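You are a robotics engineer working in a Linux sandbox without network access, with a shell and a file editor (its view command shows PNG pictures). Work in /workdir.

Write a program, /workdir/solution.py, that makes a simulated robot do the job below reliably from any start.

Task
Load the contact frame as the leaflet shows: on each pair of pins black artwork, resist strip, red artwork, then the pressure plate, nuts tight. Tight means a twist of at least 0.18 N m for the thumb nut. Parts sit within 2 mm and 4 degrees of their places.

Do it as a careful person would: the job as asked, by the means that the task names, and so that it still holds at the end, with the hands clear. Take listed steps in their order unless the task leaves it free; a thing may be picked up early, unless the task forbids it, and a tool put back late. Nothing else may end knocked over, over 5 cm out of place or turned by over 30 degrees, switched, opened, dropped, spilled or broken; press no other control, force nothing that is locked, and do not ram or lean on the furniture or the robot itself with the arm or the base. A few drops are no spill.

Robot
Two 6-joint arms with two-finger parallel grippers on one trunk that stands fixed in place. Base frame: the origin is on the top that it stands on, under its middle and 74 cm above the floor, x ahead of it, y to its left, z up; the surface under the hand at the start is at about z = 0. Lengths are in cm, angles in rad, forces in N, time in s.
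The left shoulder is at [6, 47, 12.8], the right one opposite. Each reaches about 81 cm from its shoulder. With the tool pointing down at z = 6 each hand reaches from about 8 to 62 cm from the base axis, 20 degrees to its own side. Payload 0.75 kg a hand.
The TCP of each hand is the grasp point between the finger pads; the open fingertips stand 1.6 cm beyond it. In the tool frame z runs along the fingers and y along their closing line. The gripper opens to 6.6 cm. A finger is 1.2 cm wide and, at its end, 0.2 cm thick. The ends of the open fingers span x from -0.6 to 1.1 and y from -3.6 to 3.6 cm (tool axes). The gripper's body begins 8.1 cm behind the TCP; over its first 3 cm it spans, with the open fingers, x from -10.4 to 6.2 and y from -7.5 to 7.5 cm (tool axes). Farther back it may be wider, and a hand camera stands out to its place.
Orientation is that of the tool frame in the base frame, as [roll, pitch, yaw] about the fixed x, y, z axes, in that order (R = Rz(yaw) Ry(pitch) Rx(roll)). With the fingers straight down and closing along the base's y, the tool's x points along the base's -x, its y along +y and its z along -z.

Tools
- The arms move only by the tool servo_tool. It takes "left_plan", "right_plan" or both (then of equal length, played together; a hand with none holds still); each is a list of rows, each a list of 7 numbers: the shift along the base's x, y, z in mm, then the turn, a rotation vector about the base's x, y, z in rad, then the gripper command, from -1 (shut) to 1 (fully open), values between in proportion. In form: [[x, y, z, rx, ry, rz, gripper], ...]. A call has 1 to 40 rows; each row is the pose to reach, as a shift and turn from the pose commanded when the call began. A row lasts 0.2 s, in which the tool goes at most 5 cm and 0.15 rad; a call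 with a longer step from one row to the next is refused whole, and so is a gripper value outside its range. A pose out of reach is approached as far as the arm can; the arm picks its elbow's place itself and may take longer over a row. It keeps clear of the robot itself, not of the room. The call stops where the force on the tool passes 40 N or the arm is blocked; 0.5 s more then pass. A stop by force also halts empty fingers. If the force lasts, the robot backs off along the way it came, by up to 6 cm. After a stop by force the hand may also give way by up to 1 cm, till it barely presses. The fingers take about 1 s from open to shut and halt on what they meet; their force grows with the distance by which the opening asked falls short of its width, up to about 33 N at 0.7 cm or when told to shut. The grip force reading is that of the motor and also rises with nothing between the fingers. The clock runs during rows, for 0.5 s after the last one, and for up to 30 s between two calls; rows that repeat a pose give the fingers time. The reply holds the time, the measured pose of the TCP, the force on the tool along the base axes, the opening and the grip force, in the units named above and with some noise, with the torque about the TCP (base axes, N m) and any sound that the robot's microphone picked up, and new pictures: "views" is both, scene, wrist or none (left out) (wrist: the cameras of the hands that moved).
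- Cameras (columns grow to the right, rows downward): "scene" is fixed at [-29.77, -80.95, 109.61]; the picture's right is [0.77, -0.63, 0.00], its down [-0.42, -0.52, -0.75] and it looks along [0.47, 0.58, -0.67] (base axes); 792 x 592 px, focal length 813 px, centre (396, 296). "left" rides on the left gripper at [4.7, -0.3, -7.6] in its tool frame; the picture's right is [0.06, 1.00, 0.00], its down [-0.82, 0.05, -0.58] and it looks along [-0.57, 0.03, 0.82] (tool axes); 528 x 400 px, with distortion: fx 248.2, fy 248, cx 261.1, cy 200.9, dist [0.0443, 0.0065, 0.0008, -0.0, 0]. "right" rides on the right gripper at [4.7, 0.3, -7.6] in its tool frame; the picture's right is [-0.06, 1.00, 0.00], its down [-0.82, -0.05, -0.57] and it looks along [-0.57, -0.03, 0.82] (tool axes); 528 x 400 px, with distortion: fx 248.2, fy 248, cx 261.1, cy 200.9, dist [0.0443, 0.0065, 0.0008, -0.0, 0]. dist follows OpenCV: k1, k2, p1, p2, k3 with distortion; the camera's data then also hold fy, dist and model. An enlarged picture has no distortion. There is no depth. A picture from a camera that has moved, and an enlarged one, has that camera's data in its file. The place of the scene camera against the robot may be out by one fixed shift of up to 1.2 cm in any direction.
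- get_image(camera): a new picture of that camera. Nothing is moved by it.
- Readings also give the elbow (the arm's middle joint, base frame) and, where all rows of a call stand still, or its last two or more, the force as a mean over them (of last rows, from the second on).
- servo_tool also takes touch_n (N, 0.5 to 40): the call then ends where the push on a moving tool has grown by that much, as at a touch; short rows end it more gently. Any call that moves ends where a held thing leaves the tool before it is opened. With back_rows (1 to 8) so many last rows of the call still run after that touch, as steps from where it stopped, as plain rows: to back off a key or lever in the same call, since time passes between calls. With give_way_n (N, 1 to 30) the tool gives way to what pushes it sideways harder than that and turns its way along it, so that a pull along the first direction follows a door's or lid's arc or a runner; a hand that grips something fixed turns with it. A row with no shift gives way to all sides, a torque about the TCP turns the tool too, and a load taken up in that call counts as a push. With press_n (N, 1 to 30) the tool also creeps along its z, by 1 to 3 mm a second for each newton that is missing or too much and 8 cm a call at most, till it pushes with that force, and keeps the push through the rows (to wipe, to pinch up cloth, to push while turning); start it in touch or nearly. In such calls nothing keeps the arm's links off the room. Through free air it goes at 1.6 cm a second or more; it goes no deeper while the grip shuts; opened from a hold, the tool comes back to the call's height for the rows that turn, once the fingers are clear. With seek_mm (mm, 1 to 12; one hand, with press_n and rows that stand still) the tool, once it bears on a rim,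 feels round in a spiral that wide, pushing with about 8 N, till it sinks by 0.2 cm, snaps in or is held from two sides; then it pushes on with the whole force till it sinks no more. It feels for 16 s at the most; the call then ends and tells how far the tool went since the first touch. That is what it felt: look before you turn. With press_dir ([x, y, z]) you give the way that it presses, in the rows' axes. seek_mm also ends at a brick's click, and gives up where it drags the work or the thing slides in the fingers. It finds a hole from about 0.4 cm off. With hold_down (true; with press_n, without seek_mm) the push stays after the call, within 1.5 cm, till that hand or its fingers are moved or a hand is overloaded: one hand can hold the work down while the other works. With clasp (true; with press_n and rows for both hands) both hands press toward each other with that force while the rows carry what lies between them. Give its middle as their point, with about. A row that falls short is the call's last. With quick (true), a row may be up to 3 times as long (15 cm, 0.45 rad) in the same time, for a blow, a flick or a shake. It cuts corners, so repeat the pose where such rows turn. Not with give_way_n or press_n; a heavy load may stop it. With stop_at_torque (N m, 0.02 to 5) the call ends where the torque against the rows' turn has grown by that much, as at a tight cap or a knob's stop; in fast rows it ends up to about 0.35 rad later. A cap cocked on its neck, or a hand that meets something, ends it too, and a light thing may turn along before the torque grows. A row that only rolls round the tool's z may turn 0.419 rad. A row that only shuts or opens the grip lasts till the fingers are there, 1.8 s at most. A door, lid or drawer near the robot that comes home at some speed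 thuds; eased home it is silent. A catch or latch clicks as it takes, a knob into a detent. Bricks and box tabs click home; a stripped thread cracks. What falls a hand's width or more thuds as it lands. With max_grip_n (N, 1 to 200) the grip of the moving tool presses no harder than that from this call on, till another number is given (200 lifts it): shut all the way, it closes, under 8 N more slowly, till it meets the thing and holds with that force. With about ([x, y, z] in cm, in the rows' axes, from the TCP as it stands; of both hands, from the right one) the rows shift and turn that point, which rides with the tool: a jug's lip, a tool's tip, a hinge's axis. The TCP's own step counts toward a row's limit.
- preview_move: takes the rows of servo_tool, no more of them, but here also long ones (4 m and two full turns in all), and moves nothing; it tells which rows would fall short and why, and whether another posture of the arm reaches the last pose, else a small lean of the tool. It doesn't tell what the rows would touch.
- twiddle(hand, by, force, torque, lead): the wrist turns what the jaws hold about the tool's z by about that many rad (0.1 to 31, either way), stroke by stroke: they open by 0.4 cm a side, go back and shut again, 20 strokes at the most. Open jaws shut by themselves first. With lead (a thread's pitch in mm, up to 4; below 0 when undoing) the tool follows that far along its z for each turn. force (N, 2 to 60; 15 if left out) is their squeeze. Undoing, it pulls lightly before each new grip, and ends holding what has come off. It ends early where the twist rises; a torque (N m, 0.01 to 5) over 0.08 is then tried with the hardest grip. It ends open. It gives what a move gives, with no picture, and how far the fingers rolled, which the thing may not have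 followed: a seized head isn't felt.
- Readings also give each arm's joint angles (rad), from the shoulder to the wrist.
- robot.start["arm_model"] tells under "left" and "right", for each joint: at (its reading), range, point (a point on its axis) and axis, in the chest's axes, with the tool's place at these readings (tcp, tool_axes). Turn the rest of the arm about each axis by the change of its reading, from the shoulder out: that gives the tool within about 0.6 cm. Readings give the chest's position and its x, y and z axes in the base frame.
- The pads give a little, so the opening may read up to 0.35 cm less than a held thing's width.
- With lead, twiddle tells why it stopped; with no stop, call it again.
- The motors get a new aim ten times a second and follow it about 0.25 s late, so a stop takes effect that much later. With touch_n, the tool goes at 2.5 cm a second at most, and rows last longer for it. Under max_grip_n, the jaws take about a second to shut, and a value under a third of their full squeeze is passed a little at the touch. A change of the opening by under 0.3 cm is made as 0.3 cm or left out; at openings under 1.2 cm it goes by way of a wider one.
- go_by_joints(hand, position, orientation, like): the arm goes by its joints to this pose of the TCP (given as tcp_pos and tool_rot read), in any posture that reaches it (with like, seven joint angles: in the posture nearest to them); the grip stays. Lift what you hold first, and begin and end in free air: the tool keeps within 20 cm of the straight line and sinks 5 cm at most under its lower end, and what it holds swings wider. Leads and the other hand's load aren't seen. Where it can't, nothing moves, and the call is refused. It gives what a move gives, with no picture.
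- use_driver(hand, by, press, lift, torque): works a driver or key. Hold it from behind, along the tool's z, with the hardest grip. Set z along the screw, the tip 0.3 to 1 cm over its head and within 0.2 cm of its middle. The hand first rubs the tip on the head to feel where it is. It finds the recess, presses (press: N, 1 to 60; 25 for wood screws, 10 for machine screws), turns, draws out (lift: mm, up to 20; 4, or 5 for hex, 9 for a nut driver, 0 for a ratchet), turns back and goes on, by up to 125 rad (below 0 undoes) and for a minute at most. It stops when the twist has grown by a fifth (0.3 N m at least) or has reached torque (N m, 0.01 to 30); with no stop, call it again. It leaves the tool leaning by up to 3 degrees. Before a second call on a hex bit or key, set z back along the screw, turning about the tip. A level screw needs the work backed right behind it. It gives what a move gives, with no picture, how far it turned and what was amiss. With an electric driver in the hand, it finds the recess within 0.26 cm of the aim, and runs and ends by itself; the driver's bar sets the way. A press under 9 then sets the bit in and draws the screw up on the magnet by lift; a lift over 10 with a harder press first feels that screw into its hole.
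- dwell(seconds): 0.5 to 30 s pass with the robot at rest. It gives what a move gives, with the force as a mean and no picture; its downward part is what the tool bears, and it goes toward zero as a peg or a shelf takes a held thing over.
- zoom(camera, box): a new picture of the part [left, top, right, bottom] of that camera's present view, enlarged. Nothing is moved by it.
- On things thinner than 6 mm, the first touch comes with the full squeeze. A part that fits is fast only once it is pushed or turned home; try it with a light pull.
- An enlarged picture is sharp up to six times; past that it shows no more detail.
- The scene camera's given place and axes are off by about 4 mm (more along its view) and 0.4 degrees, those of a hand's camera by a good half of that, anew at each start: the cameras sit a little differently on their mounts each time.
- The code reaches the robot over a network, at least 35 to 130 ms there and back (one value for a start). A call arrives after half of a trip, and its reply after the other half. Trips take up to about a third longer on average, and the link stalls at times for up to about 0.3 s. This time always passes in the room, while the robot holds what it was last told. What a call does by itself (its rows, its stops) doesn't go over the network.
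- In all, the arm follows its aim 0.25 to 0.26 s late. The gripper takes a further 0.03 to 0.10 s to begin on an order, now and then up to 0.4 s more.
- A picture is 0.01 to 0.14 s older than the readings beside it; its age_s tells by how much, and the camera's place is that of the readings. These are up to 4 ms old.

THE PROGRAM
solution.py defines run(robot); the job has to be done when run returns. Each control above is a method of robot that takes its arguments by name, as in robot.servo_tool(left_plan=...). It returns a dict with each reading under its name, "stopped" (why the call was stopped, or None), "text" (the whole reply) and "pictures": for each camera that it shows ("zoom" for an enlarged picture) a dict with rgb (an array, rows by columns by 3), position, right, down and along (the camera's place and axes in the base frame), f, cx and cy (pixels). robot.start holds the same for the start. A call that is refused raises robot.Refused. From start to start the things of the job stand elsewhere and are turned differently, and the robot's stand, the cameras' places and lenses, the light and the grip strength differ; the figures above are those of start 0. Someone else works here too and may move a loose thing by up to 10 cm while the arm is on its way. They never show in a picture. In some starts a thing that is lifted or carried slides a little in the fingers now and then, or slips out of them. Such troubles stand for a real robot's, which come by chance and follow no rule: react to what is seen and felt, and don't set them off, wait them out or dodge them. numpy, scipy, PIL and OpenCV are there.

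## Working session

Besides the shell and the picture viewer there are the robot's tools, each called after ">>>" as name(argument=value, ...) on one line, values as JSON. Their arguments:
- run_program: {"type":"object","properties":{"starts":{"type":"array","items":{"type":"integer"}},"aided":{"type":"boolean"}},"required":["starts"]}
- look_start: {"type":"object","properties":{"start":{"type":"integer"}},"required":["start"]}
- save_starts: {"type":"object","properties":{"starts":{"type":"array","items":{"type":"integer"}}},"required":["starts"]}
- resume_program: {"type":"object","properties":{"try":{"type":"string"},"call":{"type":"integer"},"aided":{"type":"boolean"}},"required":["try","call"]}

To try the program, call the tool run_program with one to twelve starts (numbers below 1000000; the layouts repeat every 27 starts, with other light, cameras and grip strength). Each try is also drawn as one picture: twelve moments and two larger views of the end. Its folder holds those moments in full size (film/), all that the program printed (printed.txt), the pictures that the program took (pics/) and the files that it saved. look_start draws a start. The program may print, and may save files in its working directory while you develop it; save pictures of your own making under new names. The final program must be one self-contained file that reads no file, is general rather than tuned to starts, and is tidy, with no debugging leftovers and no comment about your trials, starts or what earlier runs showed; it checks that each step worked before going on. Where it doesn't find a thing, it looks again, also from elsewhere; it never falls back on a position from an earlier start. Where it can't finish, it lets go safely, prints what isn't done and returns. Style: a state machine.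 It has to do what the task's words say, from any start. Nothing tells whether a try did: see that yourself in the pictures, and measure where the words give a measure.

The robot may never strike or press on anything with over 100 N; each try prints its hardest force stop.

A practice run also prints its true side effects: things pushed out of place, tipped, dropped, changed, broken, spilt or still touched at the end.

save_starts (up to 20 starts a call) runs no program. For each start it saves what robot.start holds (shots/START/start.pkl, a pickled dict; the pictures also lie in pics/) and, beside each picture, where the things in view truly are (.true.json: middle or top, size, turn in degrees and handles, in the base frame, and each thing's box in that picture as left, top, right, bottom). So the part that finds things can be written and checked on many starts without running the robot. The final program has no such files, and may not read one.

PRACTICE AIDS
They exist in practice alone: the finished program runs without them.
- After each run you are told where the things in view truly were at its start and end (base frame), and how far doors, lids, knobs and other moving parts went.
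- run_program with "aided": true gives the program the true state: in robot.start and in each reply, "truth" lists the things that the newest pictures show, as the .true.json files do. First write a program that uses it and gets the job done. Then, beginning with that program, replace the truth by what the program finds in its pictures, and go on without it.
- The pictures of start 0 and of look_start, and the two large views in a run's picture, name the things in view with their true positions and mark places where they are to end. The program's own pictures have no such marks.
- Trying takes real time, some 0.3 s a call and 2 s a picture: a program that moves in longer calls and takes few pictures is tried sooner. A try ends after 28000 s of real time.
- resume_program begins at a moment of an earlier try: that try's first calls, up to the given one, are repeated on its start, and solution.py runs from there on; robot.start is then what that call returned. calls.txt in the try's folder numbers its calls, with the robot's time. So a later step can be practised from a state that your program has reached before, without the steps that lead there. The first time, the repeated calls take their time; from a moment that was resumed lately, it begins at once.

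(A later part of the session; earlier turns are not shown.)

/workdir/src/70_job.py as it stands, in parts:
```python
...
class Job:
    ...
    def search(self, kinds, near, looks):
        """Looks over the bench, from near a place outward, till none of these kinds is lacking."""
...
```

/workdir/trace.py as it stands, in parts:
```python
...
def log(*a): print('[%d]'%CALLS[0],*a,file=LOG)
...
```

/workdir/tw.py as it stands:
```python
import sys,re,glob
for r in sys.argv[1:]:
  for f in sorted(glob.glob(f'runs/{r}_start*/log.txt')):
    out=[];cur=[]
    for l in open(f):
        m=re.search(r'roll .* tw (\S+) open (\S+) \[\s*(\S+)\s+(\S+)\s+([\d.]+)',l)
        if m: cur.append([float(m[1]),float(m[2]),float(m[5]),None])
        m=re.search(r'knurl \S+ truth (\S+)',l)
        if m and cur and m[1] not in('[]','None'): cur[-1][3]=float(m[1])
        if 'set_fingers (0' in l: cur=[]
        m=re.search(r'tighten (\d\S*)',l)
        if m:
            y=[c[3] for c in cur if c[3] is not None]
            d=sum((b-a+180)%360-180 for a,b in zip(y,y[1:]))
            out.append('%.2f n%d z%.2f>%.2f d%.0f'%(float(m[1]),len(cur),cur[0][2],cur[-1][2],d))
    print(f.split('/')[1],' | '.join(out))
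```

>>> run_program(starts=[124,125,126,127,128,129,130,131,132,133,134,135], aided=true)

```text
start 124: the program ran to its end; ended at 1144 s after 941 calls; force stops 0; side effects: none; picture: runs/082_start124/film.png
truly, at the start (base frame, cm): register pin middle [18.7, 42.7, 2.1], turned 81.0 degrees; register pin middle [18.0, 38.7, 2.1], turned 81.0 degrees; register pin middle [17.4, 34.8, 2.1], turned 81.0 degrees; register pin middle [16.8, 30.8, 2.1], turned 81.0 degrees; bottom artwork middle [33.0, 44.2, 1.6], turned -6.0 degrees; resist strip middle [48.9, 42.4, 1.5], turned -6.0 degrees; top artwork middle [40.9, 43.3, 1.6], turned -6.0 degrees; bottom artwork middle [41.3, -6.9, 1.6], turned -1.0 degrees; resist strip middle [33.3, -6.8, 1.5], turned -1.0 degrees; top artwork middle [49.3, -7.1, 1.6], turned -1.0 degrees; pressure plate middle [48.0, 21.1, 1.7], turned -90.0 degrees; thumb nut middle [24.4, 1.2, 0.8], turned 32.0 degrees; thumb nut middle [16.5, -12.1, 0.8], turned 104.0 degrees; artwork rest middle [41.3, -6.9, 0.7], turned -91.0 degrees; contact frame base middle [31.0, 19.0, 2.7], turned -90.0 degrees; artwork rest middle [40.9, 43.3, 0.7], turned -96.0 degrees
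truly, at the end (base frame, cm): register pin middle [25.3, 14.1, 2.9], turned 41.0 degrees; register pin middle [36.5, 14.0, 2.9], turned 79.0 degrees; register pin middle [25.4, 24.1, 2.9], turned 93.0 degrees; register pin middle [36.6, 24.0, 2.9], turned 136.0 degrees; bottom artwork middle [30.9, 24.1, 2.5], turned 90.0 degrees; resist strip middle [30.9, 24.1, 2.8], turned -90.0 degrees; top artwork middle [31.0, 24.0, 3.0], turned -90.0 degrees; bottom artwork middle [30.9, 14.0, 2.6], turned -90.0 degrees; resist strip middle [30.9, 14.0, 2.8], turned -91.0 degrees; top artwork middle [30.9, 14.0, 3.0], turned -90.0 degrees; pressure plate middle [30.9, 19.0, 4.9], turned 90.0 degrees; thumb nut middle [30.8, 9.1, 4.8], turned 110.0 degrees; thumb nut middle [31.0, 29.1, 4.8], turned -100.0 degrees; artwork rest middle [40.9, 43.3, 0.7], turned -96.0 degrees; spacer sleeve middle [30.5, -33.0, 1.6], turned 90.0 degrees; spacer sleeve middle [36.5, -33.0, 1.6], turned 90.0 degrees
The contact frame is loaded and its nuts are tight.
cpu 53 [np.float64(0.31), np.float64(0.31)]

start 125: the program ran to its end; ended at 1208 s after 951 calls; force stops 0; side effects: none; picture: runs/082_start125/film.png
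truly, at the start (base frame, cm): register pin middle [24.2, 49.0, 2.1], turned 77.0 degrees; register pin middle [23.3, 45.1, 2.1], turned 77.0 degrees; register pin middle [22.4, 41.2, 2.1], turned 77.0 degrees; register pin middle [21.6, 37.3, 2.1], turned 77.0 degrees; bottom artwork middle [31.5, 44.2, 1.6], turned 2.0 degrees; resist strip middle [47.5, 44.7, 1.5], turned 2.0 degrees; top artwork middle [39.5, 44.4, 1.6], turned 2.0 degrees; bottom artwork middle [36.7, -4.7, 1.6], turned -8.0 degrees; resist strip middle [28.8, -3.5, 1.5], turned -8.0 degrees; top artwork middle [44.6, -5.8, 1.6], turned -8.0 degrees; pressure plate middle [45.2, 16.8, 1.7], turned -91.0 degrees; thumb nut middle [19.2, -12.4, 0.8], turned 170.0 degrees; thumb nut middle [25.2, -15.5, 0.8], turned 158.0 degrees; leaflet middle [59.9, -51.0, 13.3], turned -90.0 degrees; spacer sleeve middle [42.5, -33.0, 1.6], turned 90.0 degrees; spacer sleeve middle [36.5, -33.0, 1.6], turned 90.0 degrees
truly, at the end (base frame, cm): register pin middle [25.4, 24.0, 2.9], turned 34.0 degrees; register pin middle [25.4, 14.0, 2.9], turned 11.0 degrees; register pin middle [36.6, 14.0, 2.9], turned 39.0 degrees; register pin middle [36.6, 24.0, 2.9], turned 79.0 degrees; bottom artwork middle [31.0, 24.1, 2.5], turned 90.0 degrees; resist strip middle [31.0, 24.0, 2.8], turned 90.0 degrees; top artwork middle [31.0, 24.0, 3.0], turned -90.0 degrees; bottom artwork middle [31.0, 14.1, 2.6], turned -90.0 degrees; resist strip middle [31.1, 14.1, 2.8], turned -90.0 degrees; top artwork middle [31.0, 14.1, 3.0], turned -90.0 degrees; pressure plate middle [30.9, 19.1, 4.9], turned 90.0 degrees; thumb nut middle [31.0, 9.0, 4.8], turned 87.0 degrees; thumb nut middle [31.0, 29.0, 4.8], turned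 -52.0 degrees; artwork rest middle [39.5, 44.4, 0.7], turned -88.0 degrees; register pin holder middle [22.7, 43.2, 0.7], turned -102.0 degrees; spacer sleeve middle [30.5, -33.0, 1.6], turned 90.0 degrees
PICK: the pressure plate is not seen at [45.4 15.1  0. ]
PICK: the pressure plate is not seen at [45.6 25.   0. ]
The contact frame is loaded and its nuts are tight.
cpu 64 [np.float64(0.27), np.float64(0.27)]

start 126: the program ran to its end; ended at 1122 s after 906 calls; force stops 0; side effects: none; picture: runs/082_start126/film.png
truly, at the start (base frame, cm): register pin middle [15.9, 38.4, 2.1], turned 98.0 degrees; register pin middle [16.5, 34.4, 2.1], turned 98.0 degrees; register pin middle [17.0, 30.5, 2.1], turned 98.0 degrees; register pin middle [17.6, 26.5, 2.1], turned 98.0 degrees; bottom artwork middle [32.5, 45.4, 1.6], turned -11.0 degrees; resist strip middle [48.2, 42.4, 1.5], turned -11.0 degrees; top artwork middle [40.3, 43.9, 1.6], turned -11.0 degrees; bottom artwork middle [34.4, -3.1, 1.6], turned -3.0 degrees; resist strip middle [26.5, -2.6, 1.5], turned -3.0 degrees; top artwork middle [42.4, -3.5, 1.6], turned -3.0 degrees; pressure plate middle [45.9, 19.4, 1.7], turned -86.0 degrees; thumb nut middle [10.2, 11.0, 0.8], turned -78.0 degrees; thumb nut middle [16.2, 8.3, 0.8], turned -15.0 degrees; leaflet middle [59.9, -51.0, 13.3], turned -90.0 degrees; spacer sleeve middle [42.5, -33.0, 1.6], turned 90.0 degrees; spacer sleeve middle [36.5, -33.0, 1.6], turned 90.0 degrees
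truly, at the end (base frame, cm): register pin middle [25.4, 14.0, 2.9], turned 79.0 degrees; register pin middle [36.6, 14.0, 2.9], turned 146.0 degrees; register pin middle [25.4, 24.0, 2.9], turned 146.0 degrees; register pin middle [36.6, 24.0, 2.9], turned 147.0 degrees; bottom artwork middle [31.0, 23.9, 2.5], turned -90.0 degrees; resist strip middle [31.0, 24.0, 2.8], turned -90.0 degrees; top artwork middle [30.9, 23.9, 3.0], turned 90.0 degrees; bottom artwork middle [31.0, 14.0, 2.6], turned -90.0 degrees; resist strip middle [31.1, 14.0, 2.8], turned -90.0 degrees; top artwork middle [31.0, 13.9, 3.0], turned 90.0 degrees; pressure plate middle [31.0, 19.0, 4.9], turned 90.0 degrees; thumb nut middle [31.0, 29.0, 4.8], turned 130.0 degrees; thumb nut middle [31.0, 9.0, 4.8], turned 36.0 degrees; artwork rest middle [40.3, 43.9, 0.7], turned -101.0 degrees; spacer sleeve middle [30.5, -33.0, 1.6], turned 90.0 degrees; spacer sleeve middle [36.5, -33.0, 1.6], turned 90.0 degrees
The contact frame is loaded and its nuts are tight.
cpu 55 [np.float64(0.26), np.float64(0.35)]

start 127: the program ran to its end; ended at 1240 s after 1019 calls; force stops 0; side effects: none; picture: runs/082_start127/film.png
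truly, at the start (base frame, cm): register pin middle [23.3, 50.8, 2.1], turned 77.0 degrees; register pin middle [22.4, 46.9, 2.1], turned 77.0 degrees; register pin middle [21.6, 43.0, 2.1], turned 77.0 degrees; register pin middle [20.7, 39.1, 2.1], turned 77.0 degrees; bottom artwork middle [33.6, 43.7, 1.6], turned -7.0 degrees; resist strip middle [49.4, 41.7, 1.5], turned -7.0 degrees; top artwork middle [41.5, 42.7, 1.6], turned -7.0 degrees; bottom artwork middle [41.7, -2.7, 1.6], turned 5.0 degrees; resist strip middle [33.7, -3.4, 1.5], turned 5.0 degrees; top artwork middle [49.6, -2.0, 1.6], turned 5.0 degrees; pressure plate middle [46.6, 18.9, 1.7], turned -98.0 degrees; thumb nut middle [12.4, 13.1, 0.8], turned -115.0 degrees; thumb nut middle [46.1, -14.2, 0.8], turned -153.0 degrees; leaflet middle [59.9, -51.0, 13.3], turned -90.0 degrees; spacer sleeve middle [42.5, -33.0, 1.6], turned 90.0 degrees; spacer sleeve middle [36.5, -33.0, 1.6], turned 90.0 degrees
truly, at the end (base frame, cm): register pin middle [25.4, 24.0, 2.9], turned 11.0 degrees; register pin middle [36.6, 14.0, 2.9], turned 34.0 degrees; register pin middle [25.4, 14.0, 2.9], turned 34.0 degrees; register pin middle [36.6, 24.0, 2.9], turned 79.0 degrees; bottom artwork middle [31.0, 23.9, 2.5], turned -90.0 degrees; resist strip middle [31.0, 24.0, 2.8], turned -90.0 degrees; top artwork middle [30.9, 23.9, 3.0], turned -90.0 degrees; bottom artwork middle [31.0, 14.0, 2.6], turned -90.0 degrees; resist strip middle [31.0, 14.0, 2.8], turned -90.0 degrees; top artwork middle [30.9, 13.9, 3.0], turned -90.0 degrees; pressure plate middle [31.0, 19.0, 4.9], turned 90.0 degrees; thumb nut middle [31.0, 9.0, 4.8], turned -141.0 degrees; thumb nut middle [31.0, 29.0, 4.8], turned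 178.0 degrees; artwork rest middle [41.5, 42.7, 0.7], turned -97.0 degrees; register pin holder middle [21.9, 44.9, 0.7], turned -103.0 degrees; spacer sleeve middle [36.5, -33.0, 1.6], turned 90.0 degrees
The contact frame is loaded and its nuts are tight.
cpu 102 [np.float64(0.34), np.float64(0.37)]

start 128: the program ran to its end; ended at 1177 s after 941 calls; force stops 0; side effects: none; picture: runs/082_start128/film.png
truly, at the start (base frame, cm): register pin middle [25.8, 48.1, 2.1], turned 90.0 degrees; register pin middle [25.8, 44.1, 2.1], turned 90.0 degrees; register pin middle [25.8, 40.1, 2.1], turned 90.0 degrees; register pin middle [25.8, 36.1, 2.1], turned 90.0 degrees; bottom artwork middle [33.0, 46.0, 1.6], turned -3.0 degrees; resist strip middle [49.0, 45.2, 1.5], turned -3.0 degrees; top artwork middle [41.0, 45.6, 1.6], turned -3.0 degrees; bottom artwork middle [39.9, -3.7, 1.6], turned 5.0 degrees; resist strip middle [31.9, -4.3, 1.5], turned 5.0 degrees; top artwork middle [47.9, -3.0, 1.6], turned 5.0 degrees; pressure plate middle [47.5, 21.5, 1.7], turned -90.0 degrees; thumb nut middle [50.3, -13.7, 0.8], turned -163.0 degrees; thumb nut middle [8.2, 9.1, 0.8], turned -83.0 degrees; leaflet middle [59.9, -51.0, 13.3], turned -90.0 degrees; spacer sleeve middle [42.5, -33.0, 1.6], turned 90.0 degrees; spacer sleeve middle [36.5, -33.0, 1.6], turned 90.0 degrees
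truly, at the end (base frame, cm): register pin middle [25.4, 14.0, 2.9], turned 34.0 degrees; register pin middle [36.6, 14.0, 2.9], turned 56.0 degrees; register pin middle [25.4, 24.0, 2.9], turned 56.0 degrees; register pin middle [36.6, 24.0, 2.9], turned 134.0 degrees; bottom artwork middle [31.0, 24.0, 2.6], turned 90.0 degrees; resist strip middle [31.0, 24.1, 2.8], turned 90.0 degrees; top artwork middle [31.0, 24.0, 3.0], turned 90.0 degrees; bottom artwork middle [31.0, 14.0, 2.5], turned -90.0 degrees; resist strip middle [31.0, 14.0, 2.8], turned -90.0 degrees; top artwork middle [31.0, 14.0, 3.0], turned -90.0 degrees; pressure plate middle [31.0, 19.0, 4.9], turned 90.0 degrees; thumb nut middle [31.0, 29.0, 4.8], turned 144.0 degrees; thumb nut middle [31.0, 9.0, 4.8], turned -139.0 degrees; register pin holder middle [25.9, 42.0, 0.7], turned -90.0 degrees; artwork rest middle [41.0, 45.6, 0.7], turned -93.0 degrees; spacer sleeve middle [30.5, -33.0, 1.6], turned 90.0 degrees
The contact frame is loaded and its nuts are tight.
cpu 84 [np.float64(0.31), np.float64(0.39)]

start 129: the program ran to its end; ended at 1123 s after 892 calls; force stops 0; side effects: none; picture: runs/082_start129/film.png
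truly, at the start (base frame, cm): register pin middle [19.8, 36.4, 2.1], turned 84.0 degrees; register pin middle [19.4, 32.4, 2.1], turned 84.0 degrees; register pin middle [19.0, 28.4, 2.1], turned 84.0 degrees; register pin middle [18.6, 24.4, 2.1], turned 84.0 degrees; bottom artwork middle [31.8, 45.4, 1.6], turned 0.0 degrees; resist strip middle [47.8, 45.5, 1.5], turned 0.0 degrees; top artwork middle [39.8, 45.5, 1.6], turned 0.0 degrees; bottom artwork middle [40.1, -5.9, 1.6], turned -2.0 degrees; resist strip middle [32.1, -5.6, 1.5], turned -2.0 degrees; top artwork middle [48.1, -6.2, 1.6], turned -2.0 degrees; pressure plate middle [46.6, 17.3, 1.7], turned -99.0 degrees; thumb nut middle [25.3, -11.3, 0.8], turned 10.0 degrees; thumb nut middle [10.4, -1.7, 0.8], turned 143.0 degrees; leaflet middle [59.9, -51.0, 13.3], turned -90.0 degrees; spacer sleeve middle [42.5, -33.0, 1.6], turned 90.0 degrees; spacer sleeve middle [36.5, -33.0, 1.6], turned 90.0 degrees
truly, at the end (base frame, cm): register pin middle [25.4, 13.9, 2.9], turned 56.0 degrees; register pin middle [36.6, 14.0, 2.9], turned 128.0 degrees; register pin middle [25.4, 24.0, 2.9], turned 91.0 degrees; register pin middle [36.6, 24.0, 2.9], turned 139.0 degrees; bottom artwork middle [31.0, 23.9, 2.5], turned 90.0 degrees; resist strip middle [31.0, 23.9, 2.8], turned -90.0 degrees; top artwork middle [30.9, 24.0, 3.0], turned 90.0 degrees; bottom artwork middle [31.1, 13.9, 2.6], turned -90.0 degrees; resist strip middle [31.0, 13.9, 2.8], turned -90.0 degrees; top artwork middle [31.0, 13.9, 3.0], turned -90.0 degrees; pressure plate middle [30.9, 19.0, 4.9], turned 90.0 degrees; thumb nut middle [31.0, 9.0, 4.8], turned -67.0 degrees; thumb nut middle [31.0, 29.0, 4.8], turned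 6.0 degrees; artwork rest middle [39.8, 45.5, 0.7], turned -90.0 degrees; spacer sleeve middle [30.5, -33.0, 1.6], turned 90.0 degrees; spacer sleeve middle [36.5, -33.0, 1.6], turned 90.0 degrees
The contact frame is loaded and its nuts are tight.
cpu 60 [np.float64(0.32), np.float64(0.32)]

start 130: the program ran to its end; ended at 1343 s after 1124 calls; force stops 0; side effects: none; picture: runs/082_start130/film.png
truly, at the start (base frame, cm): register pin middle [17.9, 41.0, 2.1], turned 70.0 degrees; register pin middle [16.6, 37.2, 2.1], turned 70.0 degrees; register pin middle [15.2, 33.5, 2.1], turned 70.0 degrees; register pin middle [13.8, 29.7, 2.1], turned 70.0 degrees; bottom artwork middle [32.8, 41.6, 1.6], turned 13.0 degrees; resist strip middle [48.4, 45.1, 1.5], turned 13.0 degrees; top artwork middle [40.6, 43.4, 1.6], turned 13.0 degrees; bottom artwork middle [47.9, -6.1, 1.6], turned 16.0 degrees; resist strip middle [40.3, -8.3, 1.5], turned 16.0 degrees; top artwork middle [55.6, -3.9, 1.6], turned 16.0 degrees; pressure plate middle [47.3, 22.0, 1.7], turned -85.0 degrees; thumb nut middle [21.7, -11.6, 0.8], turned 108.0 degrees; thumb nut middle [16.5, 23.8, 0.8], turned 128.0 degrees; leaflet middle [59.9, -51.0, 13.3], turned -90.0 degrees; spacer sleeve middle [42.5, -33.0, 1.6], turned 90.0 degrees; spacer sleeve middle [36.5, -33.0, 1.6], turned 90.0 degrees
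truly, at the end (base frame, cm): register pin middle [25.1, 14.0, 2.9], turned 36.0 degrees; register pin middle [36.3, 14.5, 2.9], turned 81.0 degrees; register pin middle [24.8, 24.0, 2.9], turned 79.0 degrees; register pin middle [36.0, 24.5, 2.9], turned 83.0 degrees; bottom artwork middle [30.3, 24.2, 2.5], turned -88.0 degrees; resist strip middle [30.4, 24.3, 2.8], turned 92.0 degrees; top artwork middle [30.4, 24.3, 3.0], turned 93.0 degrees; resist strip middle [30.7, 14.2, 2.8], turned 92.0 degrees; top artwork middle [30.7, 14.2, 3.1], turned 92.0 degrees; pressure plate middle [30.5, 19.3, 4.9], turned 92.0 degrees; thumb nut middle [30.1, 29.2, 4.8], turned -137.0 degrees; thumb nut middle [31.0, 9.3, 4.8], turned -102.0 degrees; artwork rest middle [40.6, 43.4, 0.7], turned -77.0 degrees; spacer sleeve middle [36.5, -33.0, 1.6], turned 90.0 degrees; spacer sleeve middle [30.5, -33.0, 1.6], turned 90.0 degrees; spacer sleeve middle [42.5, -33.0, 1.6], turned 90.0 degrees
PICK: the left hand is held off [53.3  1.5  1.9]
The contact frame is loaded and its nuts are tight.
cpu 73 [np.float64(0.21), np.float64(0.27)]

start 131: the program ran to its end; ended at 1070 s after 851 calls; force stops 0; side effects: none; picture: runs/082_start131/film.png
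truly, at the start (base frame, cm): register pin middle [19.0, 35.2, 2.1], turned 81.0 degrees; register pin middle [18.3, 31.2, 2.1], turned 81.0 degrees; register pin middle [17.7, 27.2, 2.1], turned 81.0 degrees; register pin middle [17.1, 23.3, 2.1], turned 81.0 degrees; bottom artwork middle [34.2, 46.5, 1.6], turned 1.0 degrees; resist strip middle [50.2, 46.7, 1.5], turned 1.0 degrees; top artwork middle [42.2, 46.6, 1.6], turned 1.0 degrees; bottom artwork middle [34.7, -3.7, 1.6], turned -5.0 degrees; resist strip middle [26.7, -3.0, 1.5], turned -5.0 degrees; top artwork middle [42.7, -4.5, 1.6], turned -5.0 degrees; pressure plate middle [47.6, 21.4, 1.7], turned -91.0 degrees; thumb nut middle [20.0, -12.0, 0.8], turned 93.0 degrees; thumb nut middle [49.8, -5.2, 0.8], turned -8.0 degrees; leaflet middle [59.9, -51.0, 13.3], turned -90.0 degrees; spacer sleeve middle [42.5, -33.0, 1.6], turned 90.0 degrees; spacer sleeve middle [36.5, -33.0, 1.6], turned 90.0 degrees
truly, at the end (base frame, cm): register pin middle [25.4, 14.0, 2.9], turned 124.0 degrees; register pin middle [36.6, 14.0, 2.9], turned 136.0 degrees; register pin middle [25.4, 24.0, 2.9], turned 140.0 degrees; register pin middle [36.6, 24.0, 2.9], turned 124.0 degrees; bottom artwork middle [31.0, 24.0, 2.5], turned 90.0 degrees; resist strip middle [31.0, 24.0, 2.8], turned 90.0 degrees; top artwork middle [31.0, 24.0, 3.0], turned 90.0 degrees; bottom artwork middle [31.0, 14.0, 2.6], turned -90.0 degrees; resist strip middle [31.0, 14.0, 2.8], turned -90.0 degrees; top artwork middle [31.1, 14.0, 3.0], turned -90.0 degrees; pressure plate middle [31.0, 19.0, 4.9], turned 90.0 degrees; thumb nut middle [31.0, 29.0, 4.8], turned -107.0 degrees; thumb nut middle [31.0, 9.0, 4.8], turned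 22.0 degrees; artwork rest middle [42.2, 46.6, 0.7], turned -89.0 degrees; spacer sleeve middle [30.5, -33.0, 1.6], turned 90.0 degrees; spacer sleeve middle [36.5, -33.0, 1.6], turned 90.0 degrees
The contact frame is loaded and its nuts are tight.
cpu 53 [np.float64(0.26), np.float64(0.27)]

start 132: the program ran to its end; ended at 1317 s after 1016 calls; force stops 0; side effects: none; picture: runs/082_start132/film.png
truly, at the start (base frame, cm): register pin middle [24.4, 50.2, 2.1], turned 70.0 degrees; register pin middle [23.0, 46.4, 2.1], turned 70.0 degrees; register pin middle [21.6, 42.6, 2.1], turned 70.0 degrees; register pin middle [20.3, 38.9, 2.1], turned 70.0 degrees; bottom artwork middle [33.1, 46.1, 1.6], turned -7.0 degrees; resist strip middle [49.0, 44.1, 1.5], turned -7.0 degrees; top artwork middle [41.0, 45.1, 1.6], turned -7.0 degrees; bottom artwork middle [40.5, -4.5, 1.6], turned 0.0 degrees; resist strip middle [32.5, -4.5, 1.5], turned 0.0 degrees; top artwork middle [48.5, -4.5, 1.6], turned 0.0 degrees; pressure plate middle [45.9, 15.9, 1.7], turned -87.0 degrees; thumb nut middle [17.5, 28.2, 0.8], turned -168.0 degrees; thumb nut middle [43.1, -15.7, 0.8], turned 124.0 degrees; artwork rest middle [40.5, -4.5, 0.7], turned -90.0 degrees; register pin holder middle [22.3, 44.5, 0.7], turned -110.0 degrees; contact frame base middle [31.0, 19.0, 2.7], turned -90.0 degrees
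truly, at the end (base frame, cm): register pin middle [36.6, 24.0, 2.9], turned 34.0 degrees; register pin middle [25.4, 24.0, 2.9], turned 34.0 degrees; register pin middle [25.3, 14.0, 2.9], turned 56.0 degrees; register pin middle [36.5, 14.0, 2.9], turned 39.0 degrees; bottom artwork middle [31.0, 24.1, 2.5], turned -90.0 degrees; resist strip middle [31.0, 24.1, 2.8], turned -90.0 degrees; top artwork middle [30.9, 24.1, 3.0], turned 90.0 degrees; bottom artwork middle [31.0, 13.9, 2.6], turned -90.0 degrees; resist strip middle [31.0, 13.9, 2.8], turned -90.0 degrees; top artwork middle [30.9, 14.0, 3.0], turned 90.0 degrees; pressure plate middle [31.0, 19.1, 4.9], turned 90.0 degrees; thumb nut middle [31.0, 9.0, 4.8], turned -171.0 degrees; thumb nut middle [30.9, 29.0, 4.8], turned 84.0 degrees; artwork rest middle [41.0, 45.1, 0.7], turned -97.0 degrees; register pin holder middle [22.3, 44.7, 0.7], turned -111.0 degrees; spacer sleeve middle [30.5, -33.0, 1.6], turned 90.0 degrees
The contact frame is loaded and its nuts are tight.
cpu 90 [np.float64(0.36), np.float64(0.31)]

start 133: the program ran to its end; ended at 1258 s after 1023 calls; force stops 0; side effects: none; picture: runs/082_start133/film.png
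truly, at the start (base frame, cm): register pin middle [14.0, 37.0, 2.1], turned 55.0 degrees; register pin middle [11.7, 33.7, 2.1], turned 55.0 degrees; register pin middle [9.4, 30.4, 2.1], turned 55.0 degrees; register pin middle [7.1, 27.2, 2.1], turned 55.0 degrees; bottom artwork middle [32.5, 42.5, 1.6], turned 0.0 degrees; resist strip middle [48.5, 42.5, 1.5], turned 0.0 degrees; top artwork middle [40.5, 42.5, 1.6], turned 0.0 degrees; bottom artwork middle [39.4, -9.5, 1.6], turned 1.0 degrees; resist strip middle [31.4, -9.7, 1.5], turned 1.0 degrees; top artwork middle [47.4, -9.3, 1.6], turned 1.0 degrees; pressure plate middle [46.6, 21.9, 1.7], turned -86.0 degrees; thumb nut middle [18.3, 19.9, 0.8], turned -27.0 degrees; thumb nut middle [25.8, 1.4, 0.8], turned 79.0 degrees; leaflet middle [59.9, -51.0, 13.3], turned -90.0 degrees; spacer sleeve middle [42.5, -33.0, 1.6], turned 90.0 degrees; spacer sleeve middle [36.5, -33.0, 1.6], turned 90.0 degrees
truly, at the end (base frame, cm): register pin middle [25.4, 14.0, 2.9], turned 34.0 degrees; register pin middle [36.6, 14.0, 2.9], turned 56.0 degrees; register pin middle [25.3, 24.0, 2.9], turned 56.0 degrees; register pin middle [36.5, 24.0, 2.9], turned 11.0 degrees; bottom artwork middle [31.0, 23.9, 2.5], turned -90.0 degrees; resist strip middle [31.0, 23.9, 2.8], turned 90.0 degrees; top artwork middle [30.9, 24.0, 3.0], turned -90.0 degrees; resist strip middle [31.0, 14.0, 2.8], turned 90.0 degrees; top artwork middle [30.9, 13.9, 3.0], turned 90.0 degrees; pressure plate middle [30.9, 19.0, 4.9], turned 90.0 degrees; thumb nut middle [31.0, 29.0, 4.8], turned -83.0 degrees; thumb nut middle [31.0, 9.0, 4.8], turned 95.0 degrees; artwork rest middle [40.5, 42.5, 0.7], turned -90.0 degrees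; spacer sleeve middle [30.5, -33.0, 1.6], turned 90.0 degrees; spacer sleeve middle [36.5, -33.0, 1.6], turned 90.0 degrees; spacer sleeve middle [42.5, -33.0, 1.6], turned 90.0 degrees
The contact frame is loaded and its nuts are tight.
cpu 71 [np.float64(0.36), np.float64(0.37)]

start 134: the program ran to its end; ended at 1108 s after 908 calls; force stops 0; side effects: none; picture: runs/082_start134/film.png
truly, at the start (base frame, cm): register pin middle [15.6, 36.2, 2.1], turned 81.0 degrees; register pin middle [14.9, 32.3, 2.1], turned 81.0 degrees; register pin middle [14.3, 28.3, 2.1], turned 81.0 degrees; register pin middle [13.6, 24.4, 2.1], turned 81.0 degrees; bottom artwork middle [32.2, 41.2, 1.6], turned 1.0 degrees; resist strip middle [48.2, 41.3, 1.5], turned 1.0 degrees; top artwork middle [40.2, 41.2, 1.6], turned 1.0 degrees; bottom artwork middle [38.2, -7.1, 1.6], turned 13.0 degrees; resist strip middle [30.4, -8.9, 1.5], turned 13.0 degrees; top artwork middle [46.0, -5.4, 1.6], turned 13.0 degrees; pressure plate middle [47.4, 19.8, 1.7], turned -96.0 degrees; thumb nut middle [22.6, 2.5, 0.8], turned 56.0 degrees; thumb nut middle [12.1, 15.0, 0.8], turned 116.0 degrees; leaflet middle [59.9, -51.0, 13.3], turned -90.0 degrees; spacer sleeve middle [42.5, -33.0, 1.6], turned 90.0 degrees; spacer sleeve middle [36.5, -33.0, 1.6], turned 90.0 degrees
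truly, at the end (base frame, cm): register pin middle [25.4, 14.0, 2.9], turned 56.0 degrees; register pin middle [36.6, 14.0, 2.9], turned 94.0 degrees; register pin middle [25.4, 24.0, 2.9], turned 98.0 degrees; register pin middle [36.6, 24.0, 2.9], turned 100.0 degrees; bottom artwork middle [31.0, 24.0, 2.5], turned -90.0 degrees; resist strip middle [31.0, 24.0, 2.8], turned 90.0 degrees; top artwork middle [31.0, 23.9, 3.0], turned -90.0 degrees; bottom artwork middle [31.0, 14.0, 2.6], turned -90.0 degrees; resist strip middle [31.0, 13.9, 2.8], turned -90.0 degrees; top artwork middle [31.0, 13.9, 3.0], turned -90.0 degrees; pressure plate middle [31.0, 18.9, 4.9], turned 90.0 degrees; thumb nut middle [31.0, 9.0, 4.8], turned 106.0 degrees; thumb nut middle [31.0, 29.0, 4.8], turned -12.0 degrees; artwork rest middle [40.2, 41.2, 0.7], turned -89.0 degrees; spacer sleeve middle [30.5, -33.0, 1.6], turned 90.0 degrees; spacer sleeve middle [36.5, -33.0, 1.6], turned 90.0 degrees
PICK: the pressure plate is not seen at [47.2 19.7  0. ]
The contact frame is loaded and its nuts are tight.
cpu 54 [np.float64(0.38), np.float64(0.36)]

start 135: the program ran to its end; ended at 1260 s after 993 calls; force stops 0; side effects: none; picture: runs/082_start135/film.png
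truly, at the start (base frame, cm): register pin middle [19.0, 43.6, 2.1], turned 84.0 degrees; register pin middle [18.6, 39.7, 2.1], turned 84.0 degrees; register pin middle [18.1, 35.7, 2.1], turned 84.0 degrees; register pin middle [17.7, 31.7, 2.1], turned 84.0 degrees; bottom artwork middle [32.4, 40.2, 1.6], turned 8.0 degrees; resist strip middle [48.2, 42.5, 1.5], turned 8.0 degrees; top artwork middle [40.3, 41.4, 1.6], turned 8.0 degrees; bottom artwork middle [38.1, -6.3, 1.6], turned -22.0 degrees; resist strip middle [30.7, -3.3, 1.5], turned -22.0 degrees; top artwork middle [45.5, -9.3, 1.6], turned -22.0 degrees; pressure plate middle [47.8, 19.4, 1.7], turned -87.0 degrees; thumb nut middle [16.1, -6.4, 0.8], turned -75.0 degrees; thumb nut middle [17.9, 14.1, 0.8], turned 142.0 degrees; leaflet middle [59.9, -51.0, 13.3], turned -90.0 degrees; spacer sleeve middle [42.5, -33.0, 1.6], turned 90.0 degrees; spacer sleeve middle [36.5, -33.0, 1.6], turned 90.0 degrees
truly, at the end (base frame, cm): register pin middle [25.4, 14.0, 2.9], turned 33.0 degrees; register pin middle [36.6, 14.0, 2.9], turned 56.0 degrees; register pin middle [25.4, 24.0, 2.9], turned 79.0 degrees; register pin middle [36.6, 24.0, 2.9], turned 101.0 degrees; bottom artwork middle [31.0, 23.9, 2.5], turned -90.0 degrees; resist strip middle [31.0, 23.9, 2.8], turned 90.0 degrees; top artwork middle [31.1, 23.9, 3.0], turned 90.0 degrees; bottom artwork middle [31.0, 13.9, 2.6], turned -90.0 degrees; resist strip middle [31.1, 13.9, 2.8], turned -90.0 degrees; top artwork middle [30.9, 13.9, 3.0], turned 90.0 degrees; pressure plate middle [30.9, 19.0, 4.9], turned 90.0 degrees; thumb nut middle [31.0, 29.0, 4.8], turned 174.0 degrees; thumb nut middle [31.0, 9.0, 4.8], turned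 138.0 degrees; artwork rest middle [40.3, 41.4, 0.7], turned -82.0 degrees; spacer sleeve middle [30.5, -33.0, 1.6], turned 90.0 degrees; spacer sleeve middle [36.5, -33.0, 1.6], turned 90.0 degrees
PICK: the thumb nut is not seen at [17.9 13.1  0. ]
The contact frame is loaded and its nuts are tight.
cpu 67 [np.float64(0.3), np.float64(0.33)]
```

```bash
cd /workdir; python3 tw.py 082; cat > /tmp/fshift.py <<'E'
import re,glob,sys
import numpy as np
for r in sys.argv[1:]:
  for f in sorted(glob.glob(f'runs/{r}_start*/log.txt')):
    st=None
    for l in open(f):
        m=re.match(r'\[\d+\] ([A-Z_]+) t=.*',l)
        if m: st=m[0][:80];name=m[1]
        m=re.search(r'fit (d\d+) Frame s(\S+) v(\S+) d(\d+) \[([^\]]*)\] \[([^\]]*)\]',l)
        if m and name!='CALIBRATE':
            t=np.array(m[5].split(),float); a=np.array(m[6].split(),float)
            if np.abs(t[:2]).max()>0.22 or abs(a[2])>0.7: print(f.split('/')[1],st,'|',l.strip())
E
python3 /tmp/fshift.py 056 057 080 081 082
```

```text
082_start124 0.46 n8 z4.40>4.39 d-18 | 0.36 n14 z4.49>4.36 d-58 | 0.36 n4 z4.44>4.39 d0
082_start125 0.30 n4 z4.44>4.37 d-3 | 0.19 n4 z4.41>4.34 d0 | 0.35 n4 z4.40>4.30 d-1 | 0.32 n11 z4.50>4.32 d-26 | 0.28 n4 z4.56>4.48 d0 | 0.32 n4 z4.43>4.35 d0
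082_start126 0.24 n5 z4.37>4.28 d-7 | 0.27 n6 z4.42>4.36 d-9 | 0.30 n4 z4.37>4.28 d0 | 0.31 n5 z4.45>4.35 d-4 | 0.40 n4 z4.49>4.35 d0
082_start127 0.34 n6 z4.42>4.40 d-8 | 0.25 n32 z4.57>4.42 d-138 | 0.39 n10 z4.57>4.53 d-30 | 0.42 n4 z4.49>4.41 d0
082_start128 0.35 n5 z4.37>4.37 d-9 | 0.36 n4 z4.37>4.28 d-1 | 0.44 n4 z4.37>4.32 d-2
082_start129 0.39 n8 z4.59>4.39 d-13 | 0.37 n20 z4.49>4.33 d-73 | 0.37 n4 z4.50>4.35 d-1
082_start130 0.19 n9 z4.39>4.22 d-24 | 0.14 n6 z4.41>4.32 d-13 | 0.22 n4 z4.52>4.31 d-8 | 0.16 n4 z4.48>4.34 d-5 | 0.18 n4 z4.49>4.28 d-2 | 0.06 n3 z4.46>4.27 d1 | 0.26 n4 z4.49>4.42 d-1 | 0.26 n5 z4.49>4.40 d-6 | 0.24 n5 z4.65>4.55 d-4 | 0.23 n4 z4.45>4.34 d0 | 0.32 n4 z4.53>4.43 d0
082_start131 0.42 n1 z4.47>4.47 d0 | 0.31 n4 z4.50>4.46 d-3 | 0.32 n3 z4.58>4.55 d0
082_start132 0.34 n5 z4.68>4.55 d-5 | 0.29 n4 z4.39>4.29 d-1 | 0.41 n9 z4.50>4.42 d-21 | 0.30 n4 z4.46>4.33 d0 | 0.36 n4 z4.62>4.58 d-1
082_start133 0.46 n9 z4.47>4.44 d-27 | 0.41 n6 z4.38>4.32 d-10 | 0.42 n5 z4.53>4.50 d-1
082_start134 0.43 n7 z4.38>4.32 d-20 | 0.43 n17 z4.60>4.50 d-68 | 0.41 n4 z4.32>4.21 d0
082_start135 0.44 n6 z4.40>4.35 d-10 | 0.35 n18 z4.67>4.64 d-68 | 0.20 n4 z4.43>4.32 d0 | 0.38 n4 z4.35>4.27 d-1
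080_start103 [873] SCREW t=1118 left   | [877]    fit d149 Frame s0.84 v0.87 d25 [0.45 0.42 0.  ] [-0.02 -0.04 -2.53]
080_start105 [958] SCREW t=1236 left   | [962]    fit d161 Frame s0.86 v0.89 d26 [-0.59  0.36 -0.04] [ 0.    0.   -2.91]
080_start106 [1028] SCREW t=1218 left   | [1032]    fit d162 Frame s0.77 v0.88 d25 [-0.39  0.23 -0.04] [ 0.03  0.04 -2.21]
081_start113 [343] PLACE t=387 left ('resist strip', (0, -5.0, 2.6999999999999997))  | [348]    fit d070 Frame s0.84 v0.21 d21 [ 0.35 -0.04 -0.02] [-0.06  0.01 -1.  ]
082_start130 [961] SCREW t=1215 left   | [966]    fit d159 Frame s0.85 v0.78 d25 [-0.42  0.27  0.  ] [ 0.   -0.03  2.28]
```

```bash
cd /workdir && grep -v preview runs/082_start130/log.txt | awk -F'[][]' '$2>=835 && $2<=1105' | grep -v "knurl\|fit d.* Nut" | cut -c1-150
```

```text
[837]    roll 2.55 q6 2.56 tw 0.13 open 2.43 [30.2  28.43  4.39]
[839]    roll 2.45 q6 2.47 tw 0.19 open 2.47 [30.21 28.45  4.35]
[841]    roll 2.37 q6 2.38 tw 0.17 open 2.47 [30.19 28.46  4.3 ]
[843]    roll 2.28 q6 2.29 tw 0.13 open 2.47 [30.2  28.48  4.23]
[845]    roll 2.19 q6 2.20 tw 0.17 open 2.47 [30.23 28.49  4.21]
[847]    roll 2.10 q6 2.12 tw 0.11 open 2.51 [30.22 28.49  4.2 ]
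[849]    roll 2.01 q6 2.03 tw 0.18 open 2.51 [30.22 28.51  4.22]
[851]    roll 1.93 q6 1.94 tw 0.07 open 2.51 [30.2  28.49  4.23]
[853]    roll 1.83 q6 1.85 tw 0.06 open 2.47 [30.2  28.45  4.22]
[854]    tighten 0.18535535722838758
[855]    set_fingers (4.8, None) -> 4.79 tips[30.13 28.31  4.22]
[859]    sight nut at [30.18 28.38  3.98]
[862]    settle miss 0.02 0.04
[863]    set_fingers (0, 200) -> 2.51 tips[30.19 28.07  4.47]
[867]    roll 2.35 q6 2.36 tw 0.02 open 2.43 [30.12 28.31  4.41]
[869]    roll 2.25 q6 2.27 tw 0.07 open 2.43 [30.14 28.31  4.29]
[871]    roll 2.17 q6 2.18 tw 0.10 open 2.43 [30.12 28.29  4.27]
[873]    roll 2.07 q6 2.09 tw 0.14 open 2.43 [30.08 28.23  4.29]
[875]    roll 1.98 q6 2.00 tw 0.14 open 2.47 [30.04 28.17  4.3 ]
[877]    roll 1.89 q6 1.90 tw 0.03 open 2.47 [29.97 28.12  4.32]
[878]    tighten 0.13958969145108607
[879]    set_fingers (4.8, None) -> 4.79 tips[29.89 27.91  4.32]
[883]    sight nut at [30.03 28.4   3.97]
[884]    settle miss 0.06 0.05
[885]    set_fingers (0, 200) -> 2.47 tips[30.04 28.17  4.55]
[889]    roll 2.20 q6 2.22 tw 0.11 open 2.43 [30.   28.37  4.52]
[891]    roll 2.11 q6 2.13 tw 0.11 open 2.43 [29.99 28.34  4.46]
[893]    roll 2.03 q6 2.05 tw 0.18 open 2.47 [29.98 28.27  4.36]
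[895]    roll 1.94 q6 1.97 tw 0.22 open 2.47 [29.92 28.23  4.31]
[896]    tighten 0.21791753791086582
[897]    set_fingers (4.8, None) -> 4.79 tips[29.85 27.95  4.34]
[901]    sight nut at [29.96 28.43  3.97]
[903]    settle miss 0.05 0.08
[904]    set_fingers (0, 200) -> 2.43 tips[29.9  28.26  4.51]
[908]    roll 2.01 q6 2.03 tw 0.16 open 2.47 [29.86 28.47  4.48]
[910]    roll 1.92 q6 1.94 tw 0.14 open 2.47 [29.86 28.47  4.37]
[912]    roll 1.83 q6 1.85 tw 0.15 open 2.51 [29.79 28.44  4.34]
[914]    roll 1.74 q6 1.75 tw 0.08 open 2.51 [29.7  28.41  4.34]
[915]    tighten 0.15793854461880433
[916]    set_fingers (4.8, None) -> 4.79 tips[29.54 28.22  4.34]
[920]    sight nut at [29.73 28.48  3.97]
[927]    settle miss 0.04 0.03
[927]       go [-0.11  0.05 -0.07] dq[-0.2 -1.6  4.8  1.7 -2.5  3.9] lead[-12.3 -30.5  20.2  13.9 -24.8 -31. ] q[ 0.6  -0.01  2.18  0.05  0.99  1.95]
[927]       go [-0.03  0.19 -0.04] dq[-1.  -3.1  5.5 -5.8 -2.5  1.7] lead[-10.    2.3   1.7  20.2 -14.8 -33.7] q[ 0.6  -0.01  2.18  0.04  0.99  1.94]
[927]       go [-0.12  0.01 -0.02] dq[ 0.1 -0.8  2.   3.3  1.7  0.4] lead[ -7.2   1.5   2.   19.5 -17.3 -33.4] q[ 0.6  -0.01  2.18  0.05  1.    1.94]
[927]       go [ 0.11 -0.04 -0.  ] dq[-0.6  4.  -4.8 -1.1  1.7 -1.4] lead[ -7.9  -3.1   7.8  17.  -28.1 -30. ] q[ 0.6  -0.01  2.17  0.05  1.    1.94]
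[927]       go [ 0.07 -0.05 -0.04] dq[-0.6  3.3 -2.4  1.2 -1.   1.8] lead[ -8.  -33.3  25.7  20.3 -26.3 -27.8] q[ 0.6  -0.01  2.17  0.05  0.99  1.94]
[927]       go [-0.04  0.1  -0.02] dq[ 0.3  0.8 -0.3 -4.1  4.5  3.2] lead[ -9.  -32.5  24.7  20.3 -21.3 -35.9] q[ 0.6  -0.01  2.18  0.04  1.    1.95]
[927]       go [ 0.01 -0.04  0.04] dq[-0.1 -1.  -0.2  1.8 -0.8 -3.1] lead[ -8.9 -31.2  20.2  19.5 -25.9 -31.7] q[ 0.6  -0.01  2.18  0.05  0.99  1.94]
[928]    set_fingers (0, 200) -> 2.47 tips[29.63 28.32  4.53]
[932]    roll 1.83 q6 1.84 tw 0.18 open 2.47 [29.64 28.55  4.49]
[934]    roll 1.74 q6 1.75 tw 0.06 open 2.51 [29.64 28.55  4.35]
[936]    roll 1.64 q6 1.66 tw 0.06 open 2.51 [29.59 28.53  4.31]
[938]    roll 1.56 q6 1.56 tw 0.03 open 2.51 [29.54 28.51  4.28]
[939]    tighten 0.1773256160278166
[940]    set_fingers (4.8, None) -> 4.79 tips[29.39 28.37  4.29]
[944]    sight nut at [29.55 28.53  4.  ]
[949]    settle miss 0.05 0.00
[949]       go [-0.1   0.01  0.03] dq[ 4.  -0.8 -0.2 -4.1  4.7  8.3] lead[-11.8 -30.    5.2  19.5 -18.6 -34.8] q[ 0.61 -0.02  2.18  0.04  1.    1.79]
[949]       go [ 0.19 -0.04  0.09] dq[-1.2 -1.8 -1.5 -2.2 -5.  -1.4] lead[-15.1   2.   10.8  25.1 -21.2 -36.4] q[ 0.6  -0.02  2.18  0.05  0.99  1.78]
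[949]       go [-0.1   0.06 -0.01] dq[-1.3 -0.3  1.   2.9  3.7  3.2] lead[ -8.9   1.5  21.5  20.9 -17.5 -33.3] q[ 0.6  -0.02  2.18  0.05  1.    1.79]
[949]       go [-0.   -0.09 -0.03] dq[ 2.7 -0.2  1.6 -0.5 -5.2 -0.5] lead[-12.2  -6.2   2.2  17.7 -20.1 -36. ] q[ 0.6  -0.02  2.18  0.05  0.99  1.78]
[949]       go [ 0.05 -0.01  0.  ] dq[-1.3 -0.3  0.4  1.1 -2.8 -7.5] lead[-13.6  -6.2   2.6  17.4 -10.3 -26.8] q[ 0.6  -0.02  2.18  0.05  0.99  1.78]
[950]    set_fingers (0, 200) -> 2.51 tips[29.44 28.41  4.52]
[954]    roll 1.67 q6 1.68 tw 0.05 open 2.51 [29.52 28.61  4.46]
[956]    roll 1.58 q6 1.59 tw 0.06 open 2.51 [29.5  28.62  4.31]
[958]    roll 1.48 q6 1.49 tw -0.01 open 2.47 [29.42 28.58  4.27]
[959]    tighten 0.05877047246425995
[960]    set_fingers (4.8, None) -> 4.75 tips[29.27 28.44  4.28]
[961] SCREW t=1215 left  
[962]    first_allowed left n22 k0 cost0.0 tips[30.4 17.8 14.7] head-60 lean15
[966]    fit d159 Frame s0.85 v0.78 d25 [-0.42  0.27  0.  ] [ 0.   -0.03  2.28]
[970]    sight nut at [30.29  8.56  4.1 ]
[975]    sight nut at [30.3   8.57  4.1 ]
[977]    settle miss 0.04 0.08
[978]    set_fingers (0, 200) -> 2.51 tips[30.3   8.34  4.73]
[982]    roll 2.55 q6 2.56 tw 0.06 open 2.51 [30.27  8.56  4.7 ]
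[984]    roll 2.46 q6 2.47 tw 0.05 open 2.51 [30.27  8.55  4.64]
[986]    roll 2.37 q6 2.38 tw 0.04 open 2.51 [30.28  8.55  4.59]
[987]    tighten None
[988] REPLY stopped in row 6 (left hand): the torque grew by the amount asked; the commanded pose is now the measured one []
[988]    roll -2.65 q6 1.75 tw -0.06 open 2.43 [30.19  8.54  4.29]
[989]    set_fingers (4.8, None) -> 4.83 tips[30.08  8.29  4.51]
[993]    sight nut at [30.26  8.6   4.01]
[995]    settle miss 0.04 0.11
[996]    set_fingers (0, 200) -> 2.51 tips[30.28  8.46  4.55]
[1000]    roll 2.55 q6 2.57 tw 0.11 open 2.51 [30.28  8.68  4.49]
[1002]    roll 2.46 q6 2.46 tw 0.05 open 2.47 [30.31  8.68  4.41]
[1004]    roll 2.36 q6 2.36 tw 0.10 open 2.43 [30.29  8.67  4.41]
[1006]    roll 2.26 q6 2.27 tw 0.26 open 2.43 [30.3   8.67  4.42]
[1007]    tighten 0.25789283833873355
[1008]    set_fingers (4.8, None) -> 4.86 tips[30.23  8.43  4.44]
[1012]    sight nut at [30.26  8.63  4.02]
[1016]    settle miss 0.05 0.12
[1016]       go [-0.01 -0.08  0.03] dq[-1.4 -2.   2.4  6.1 -5.7 -4.8] lead[ -3.8  11.7  -8.7   9.3   4.4 -10.7] q[0.96 0.41 1.56 0.05 1.18 2.48]
[1016]       go [-0.03 -0.08  0.07] dq[-0.8  0.6 -3.5  5.   2.9 -4.3] lead[-3.7  9.9 -4.4  7.  -0.9 -8.4] q[0.96 0.42 1.55 0.05 1.19 2.48]
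[1016]       go [ 0.03 -0.09  0.07] dq[ 1.6  0.6 -3.5 -2.3  0.7  1.4] lead[ -5.7 -33.   15.3  11.6 -10.1 -11.8] q[0.96 0.42 1.55 0.04 1.19 2.48]
[1016]       go [ 0.03 -0.04  0.12] dq[ 1.1 -1.7 -1.6 -2.5  0.9  4.3] lead[-10.8 -31.1  15.   18.1 -10.7 -22.6] q[0.96 0.42 1.55 0.04 1.19 2.49]
[1017]    set_fingers (0, 200) -> 2.47 tips[30.24  8.42  4.52]
[1021]    roll 2.38 q6 2.39 tw 0.05 open 2.43 [30.28  8.66  4.49]
[1023]    roll 2.28 q6 2.30 tw 0.21 open 2.43 [30.27  8.59  4.43]
[1025]    roll 2.20 q6 2.21 tw 0.24 open 2.43 [30.25  8.55  4.42]
[1027]    roll 2.11 q6 2.13 tw 0.26 open 2.43 [30.26  8.53  4.43]
[1029]    roll 2.02 q6 2.03 tw 0.25 open 2.47 [30.18  8.43  4.4 ]
[1030]    tighten 0.25832413791570735
[1031]    set_fingers (4.8, None) -> 4.79 tips[29.96  8.38  4.13]
[1035]    sight nut at [30.23  8.57  4.08]
[1039]    settle miss 0.05 0.02
[1039]       go [0.08 0.05 0.14] dq[-4.7 -3.4  0.7  6.3  0.  -6.2] lead[  0.1 -28.9  -6.4   4.4   1.5  -6.3] q[0.96 0.41 1.55 0.05 1.19 2.32]
[1039]       go [-0.04 -0.1   0.2 ] dq[ 1.7 -3.9 -0.8  0.7 -0.1  3.3] lead[ -3.9  15.7  -5.7   7.3  -1.  -12.9] q[0.97 0.41 1.55 0.05 1.19 2.33]
[1039]       go [-0.03  0.13 -0.19] dq[ 0.3  2.   3.6 -3.1 -0.8  3.3] lead[ -9.   11.8   7.5  10.7  -0.4 -22. ] q[0.96 0.42 1.55 0.04 1.19 2.33]
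[1039]       go [0.04 0.02 0.02] dq[-1.1 -0.7  0.7  0.1 -1.1 -7.9] lead[ -6.4 -29.2  -7.8  12.9   2.2 -12.5] q[0.96 0.42 1.55 0.04 1.19 2.32]
[1040]    set_fingers (0, 200) -> 2.47 tips[30.18  8.32  4.68]
[1044]    roll 2.22 q6 2.23 tw 0.18 open 2.43 [30.24  8.53  4.65]
[1046]    roll 2.13 q6 2.15 tw 0.22 open 2.43 [30.26  8.53  4.61]
[1048]    roll 2.05 q6 2.07 tw 0.24 open 2.43 [30.24  8.48  4.61]
[1050]    roll 1.96 q6 1.98 tw 0.23 open 2.47 [30.16  8.44  4.54]
[1052]    roll 1.87 q6 1.89 tw 0.17 open 2.51 [30.09  8.34  4.55]
[1053]    tighten 0.23696692873912187
[1054]    set_fingers (4.8, None) -> 4.79 tips[30.01  8.24  4.58]
[1055] SCREW t=1287 left  
[1056]    first_allowed left n22 k0 cost0.0 tips[30.  18.1 14.7] head-60 lean15
[1059]    fit d165 Frame s0.83 v0.76 d25 [-0.01 -0.02 -0.03] [-0.01  0.04  0.01]
[1063]    sight nut at [29.4  28.57  4.03]
[1068]    sight nut at [29.37 28.58  3.96]
[1072]    settle miss 0.04 0.05
[1072]       go [-0.02  0.09 -0.04] dq[-0.3 -2.4  4.3 -2.8 -3.7  0.1] lead[-18.   -9.3   9.9  22.1  -4.6 -33.5] q[ 0.61 -0.02  2.19  0.04  0.99  2.65]
[1072]       go [-0.09  0.14 -0.05] dq[-0.6 -2.1  4.4 -2.8  0.3  0.4] lead[-16.1  22.4  -8.3  23.5  -6.  -31.9] q[ 0.61 -0.02  2.19  0.04  0.99  2.65]
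[1072]       go [ 0.13 -0.02  0.08] dq[-0.4  1.7 -5.1 -2.8  3.   0.1] lead[-15.7  19.5  -1.7  24.7 -11.4 -31.6] q[ 0.61 -0.02  2.18  0.04  0.99  2.65]
[1072]       go [0.02 0.04 0.05] dq[-1.4 -0.5 -1.3 -0.1  2.7 -0.1] lead[-14.3  -9.9  15.4  23.3 -18.5 -31.2] q[ 0.6  -0.02  2.19  0.05  0.99  2.65]
[1073]    set_fingers (0, 200) -> 2.47 tips[29.49 28.37  4.51]
[1077]    roll 2.54 q6 2.56 tw 0.23 open 2.51 [29.39 28.6   4.45]
[1079]    roll 2.46 q6 2.48 tw 0.20 open 2.51 [29.4  28.6   4.41]
[1081]    roll 2.37 q6 2.38 tw 0.15 open 2.51 [29.39 28.62  4.35]
[1083]    roll 2.28 q6 2.28 tw 0.01 open 2.47 [29.4  28.61  4.34]
[1084]    tighten 0.2314512797726594
[1085]    set_fingers (4.8, None) -> 4.75 tips[29.39 28.44  4.37]
[1089]    sight nut at [29.38 28.57  3.99]
[1091]    settle miss 0.05 0.07
[1092]    set_fingers (0, 200) -> 2.51 tips[29.4  28.39  4.58]
[1096]    roll 2.39 q6 2.41 tw 0.16 open 2.51 [29.34 28.62  4.53]
[1098]    roll 2.30 q6 2.31 tw 0.04 open 2.47 [29.38 28.63  4.47]
[1100]    roll 2.20 q6 2.22 tw 0.21 open 2.43 [29.38 28.62  4.43]
[1102]    roll 2.11 q6 2.14 tw 0.32 open 2.43 [29.35 28.54  4.43]
[1103]    tighten 0.3195061732132997
[1104]    set_fingers (4.8, None) -> 4.86 tips[29.35 28.35  4.44]
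[1105] INSPECT t=1326 left  
```

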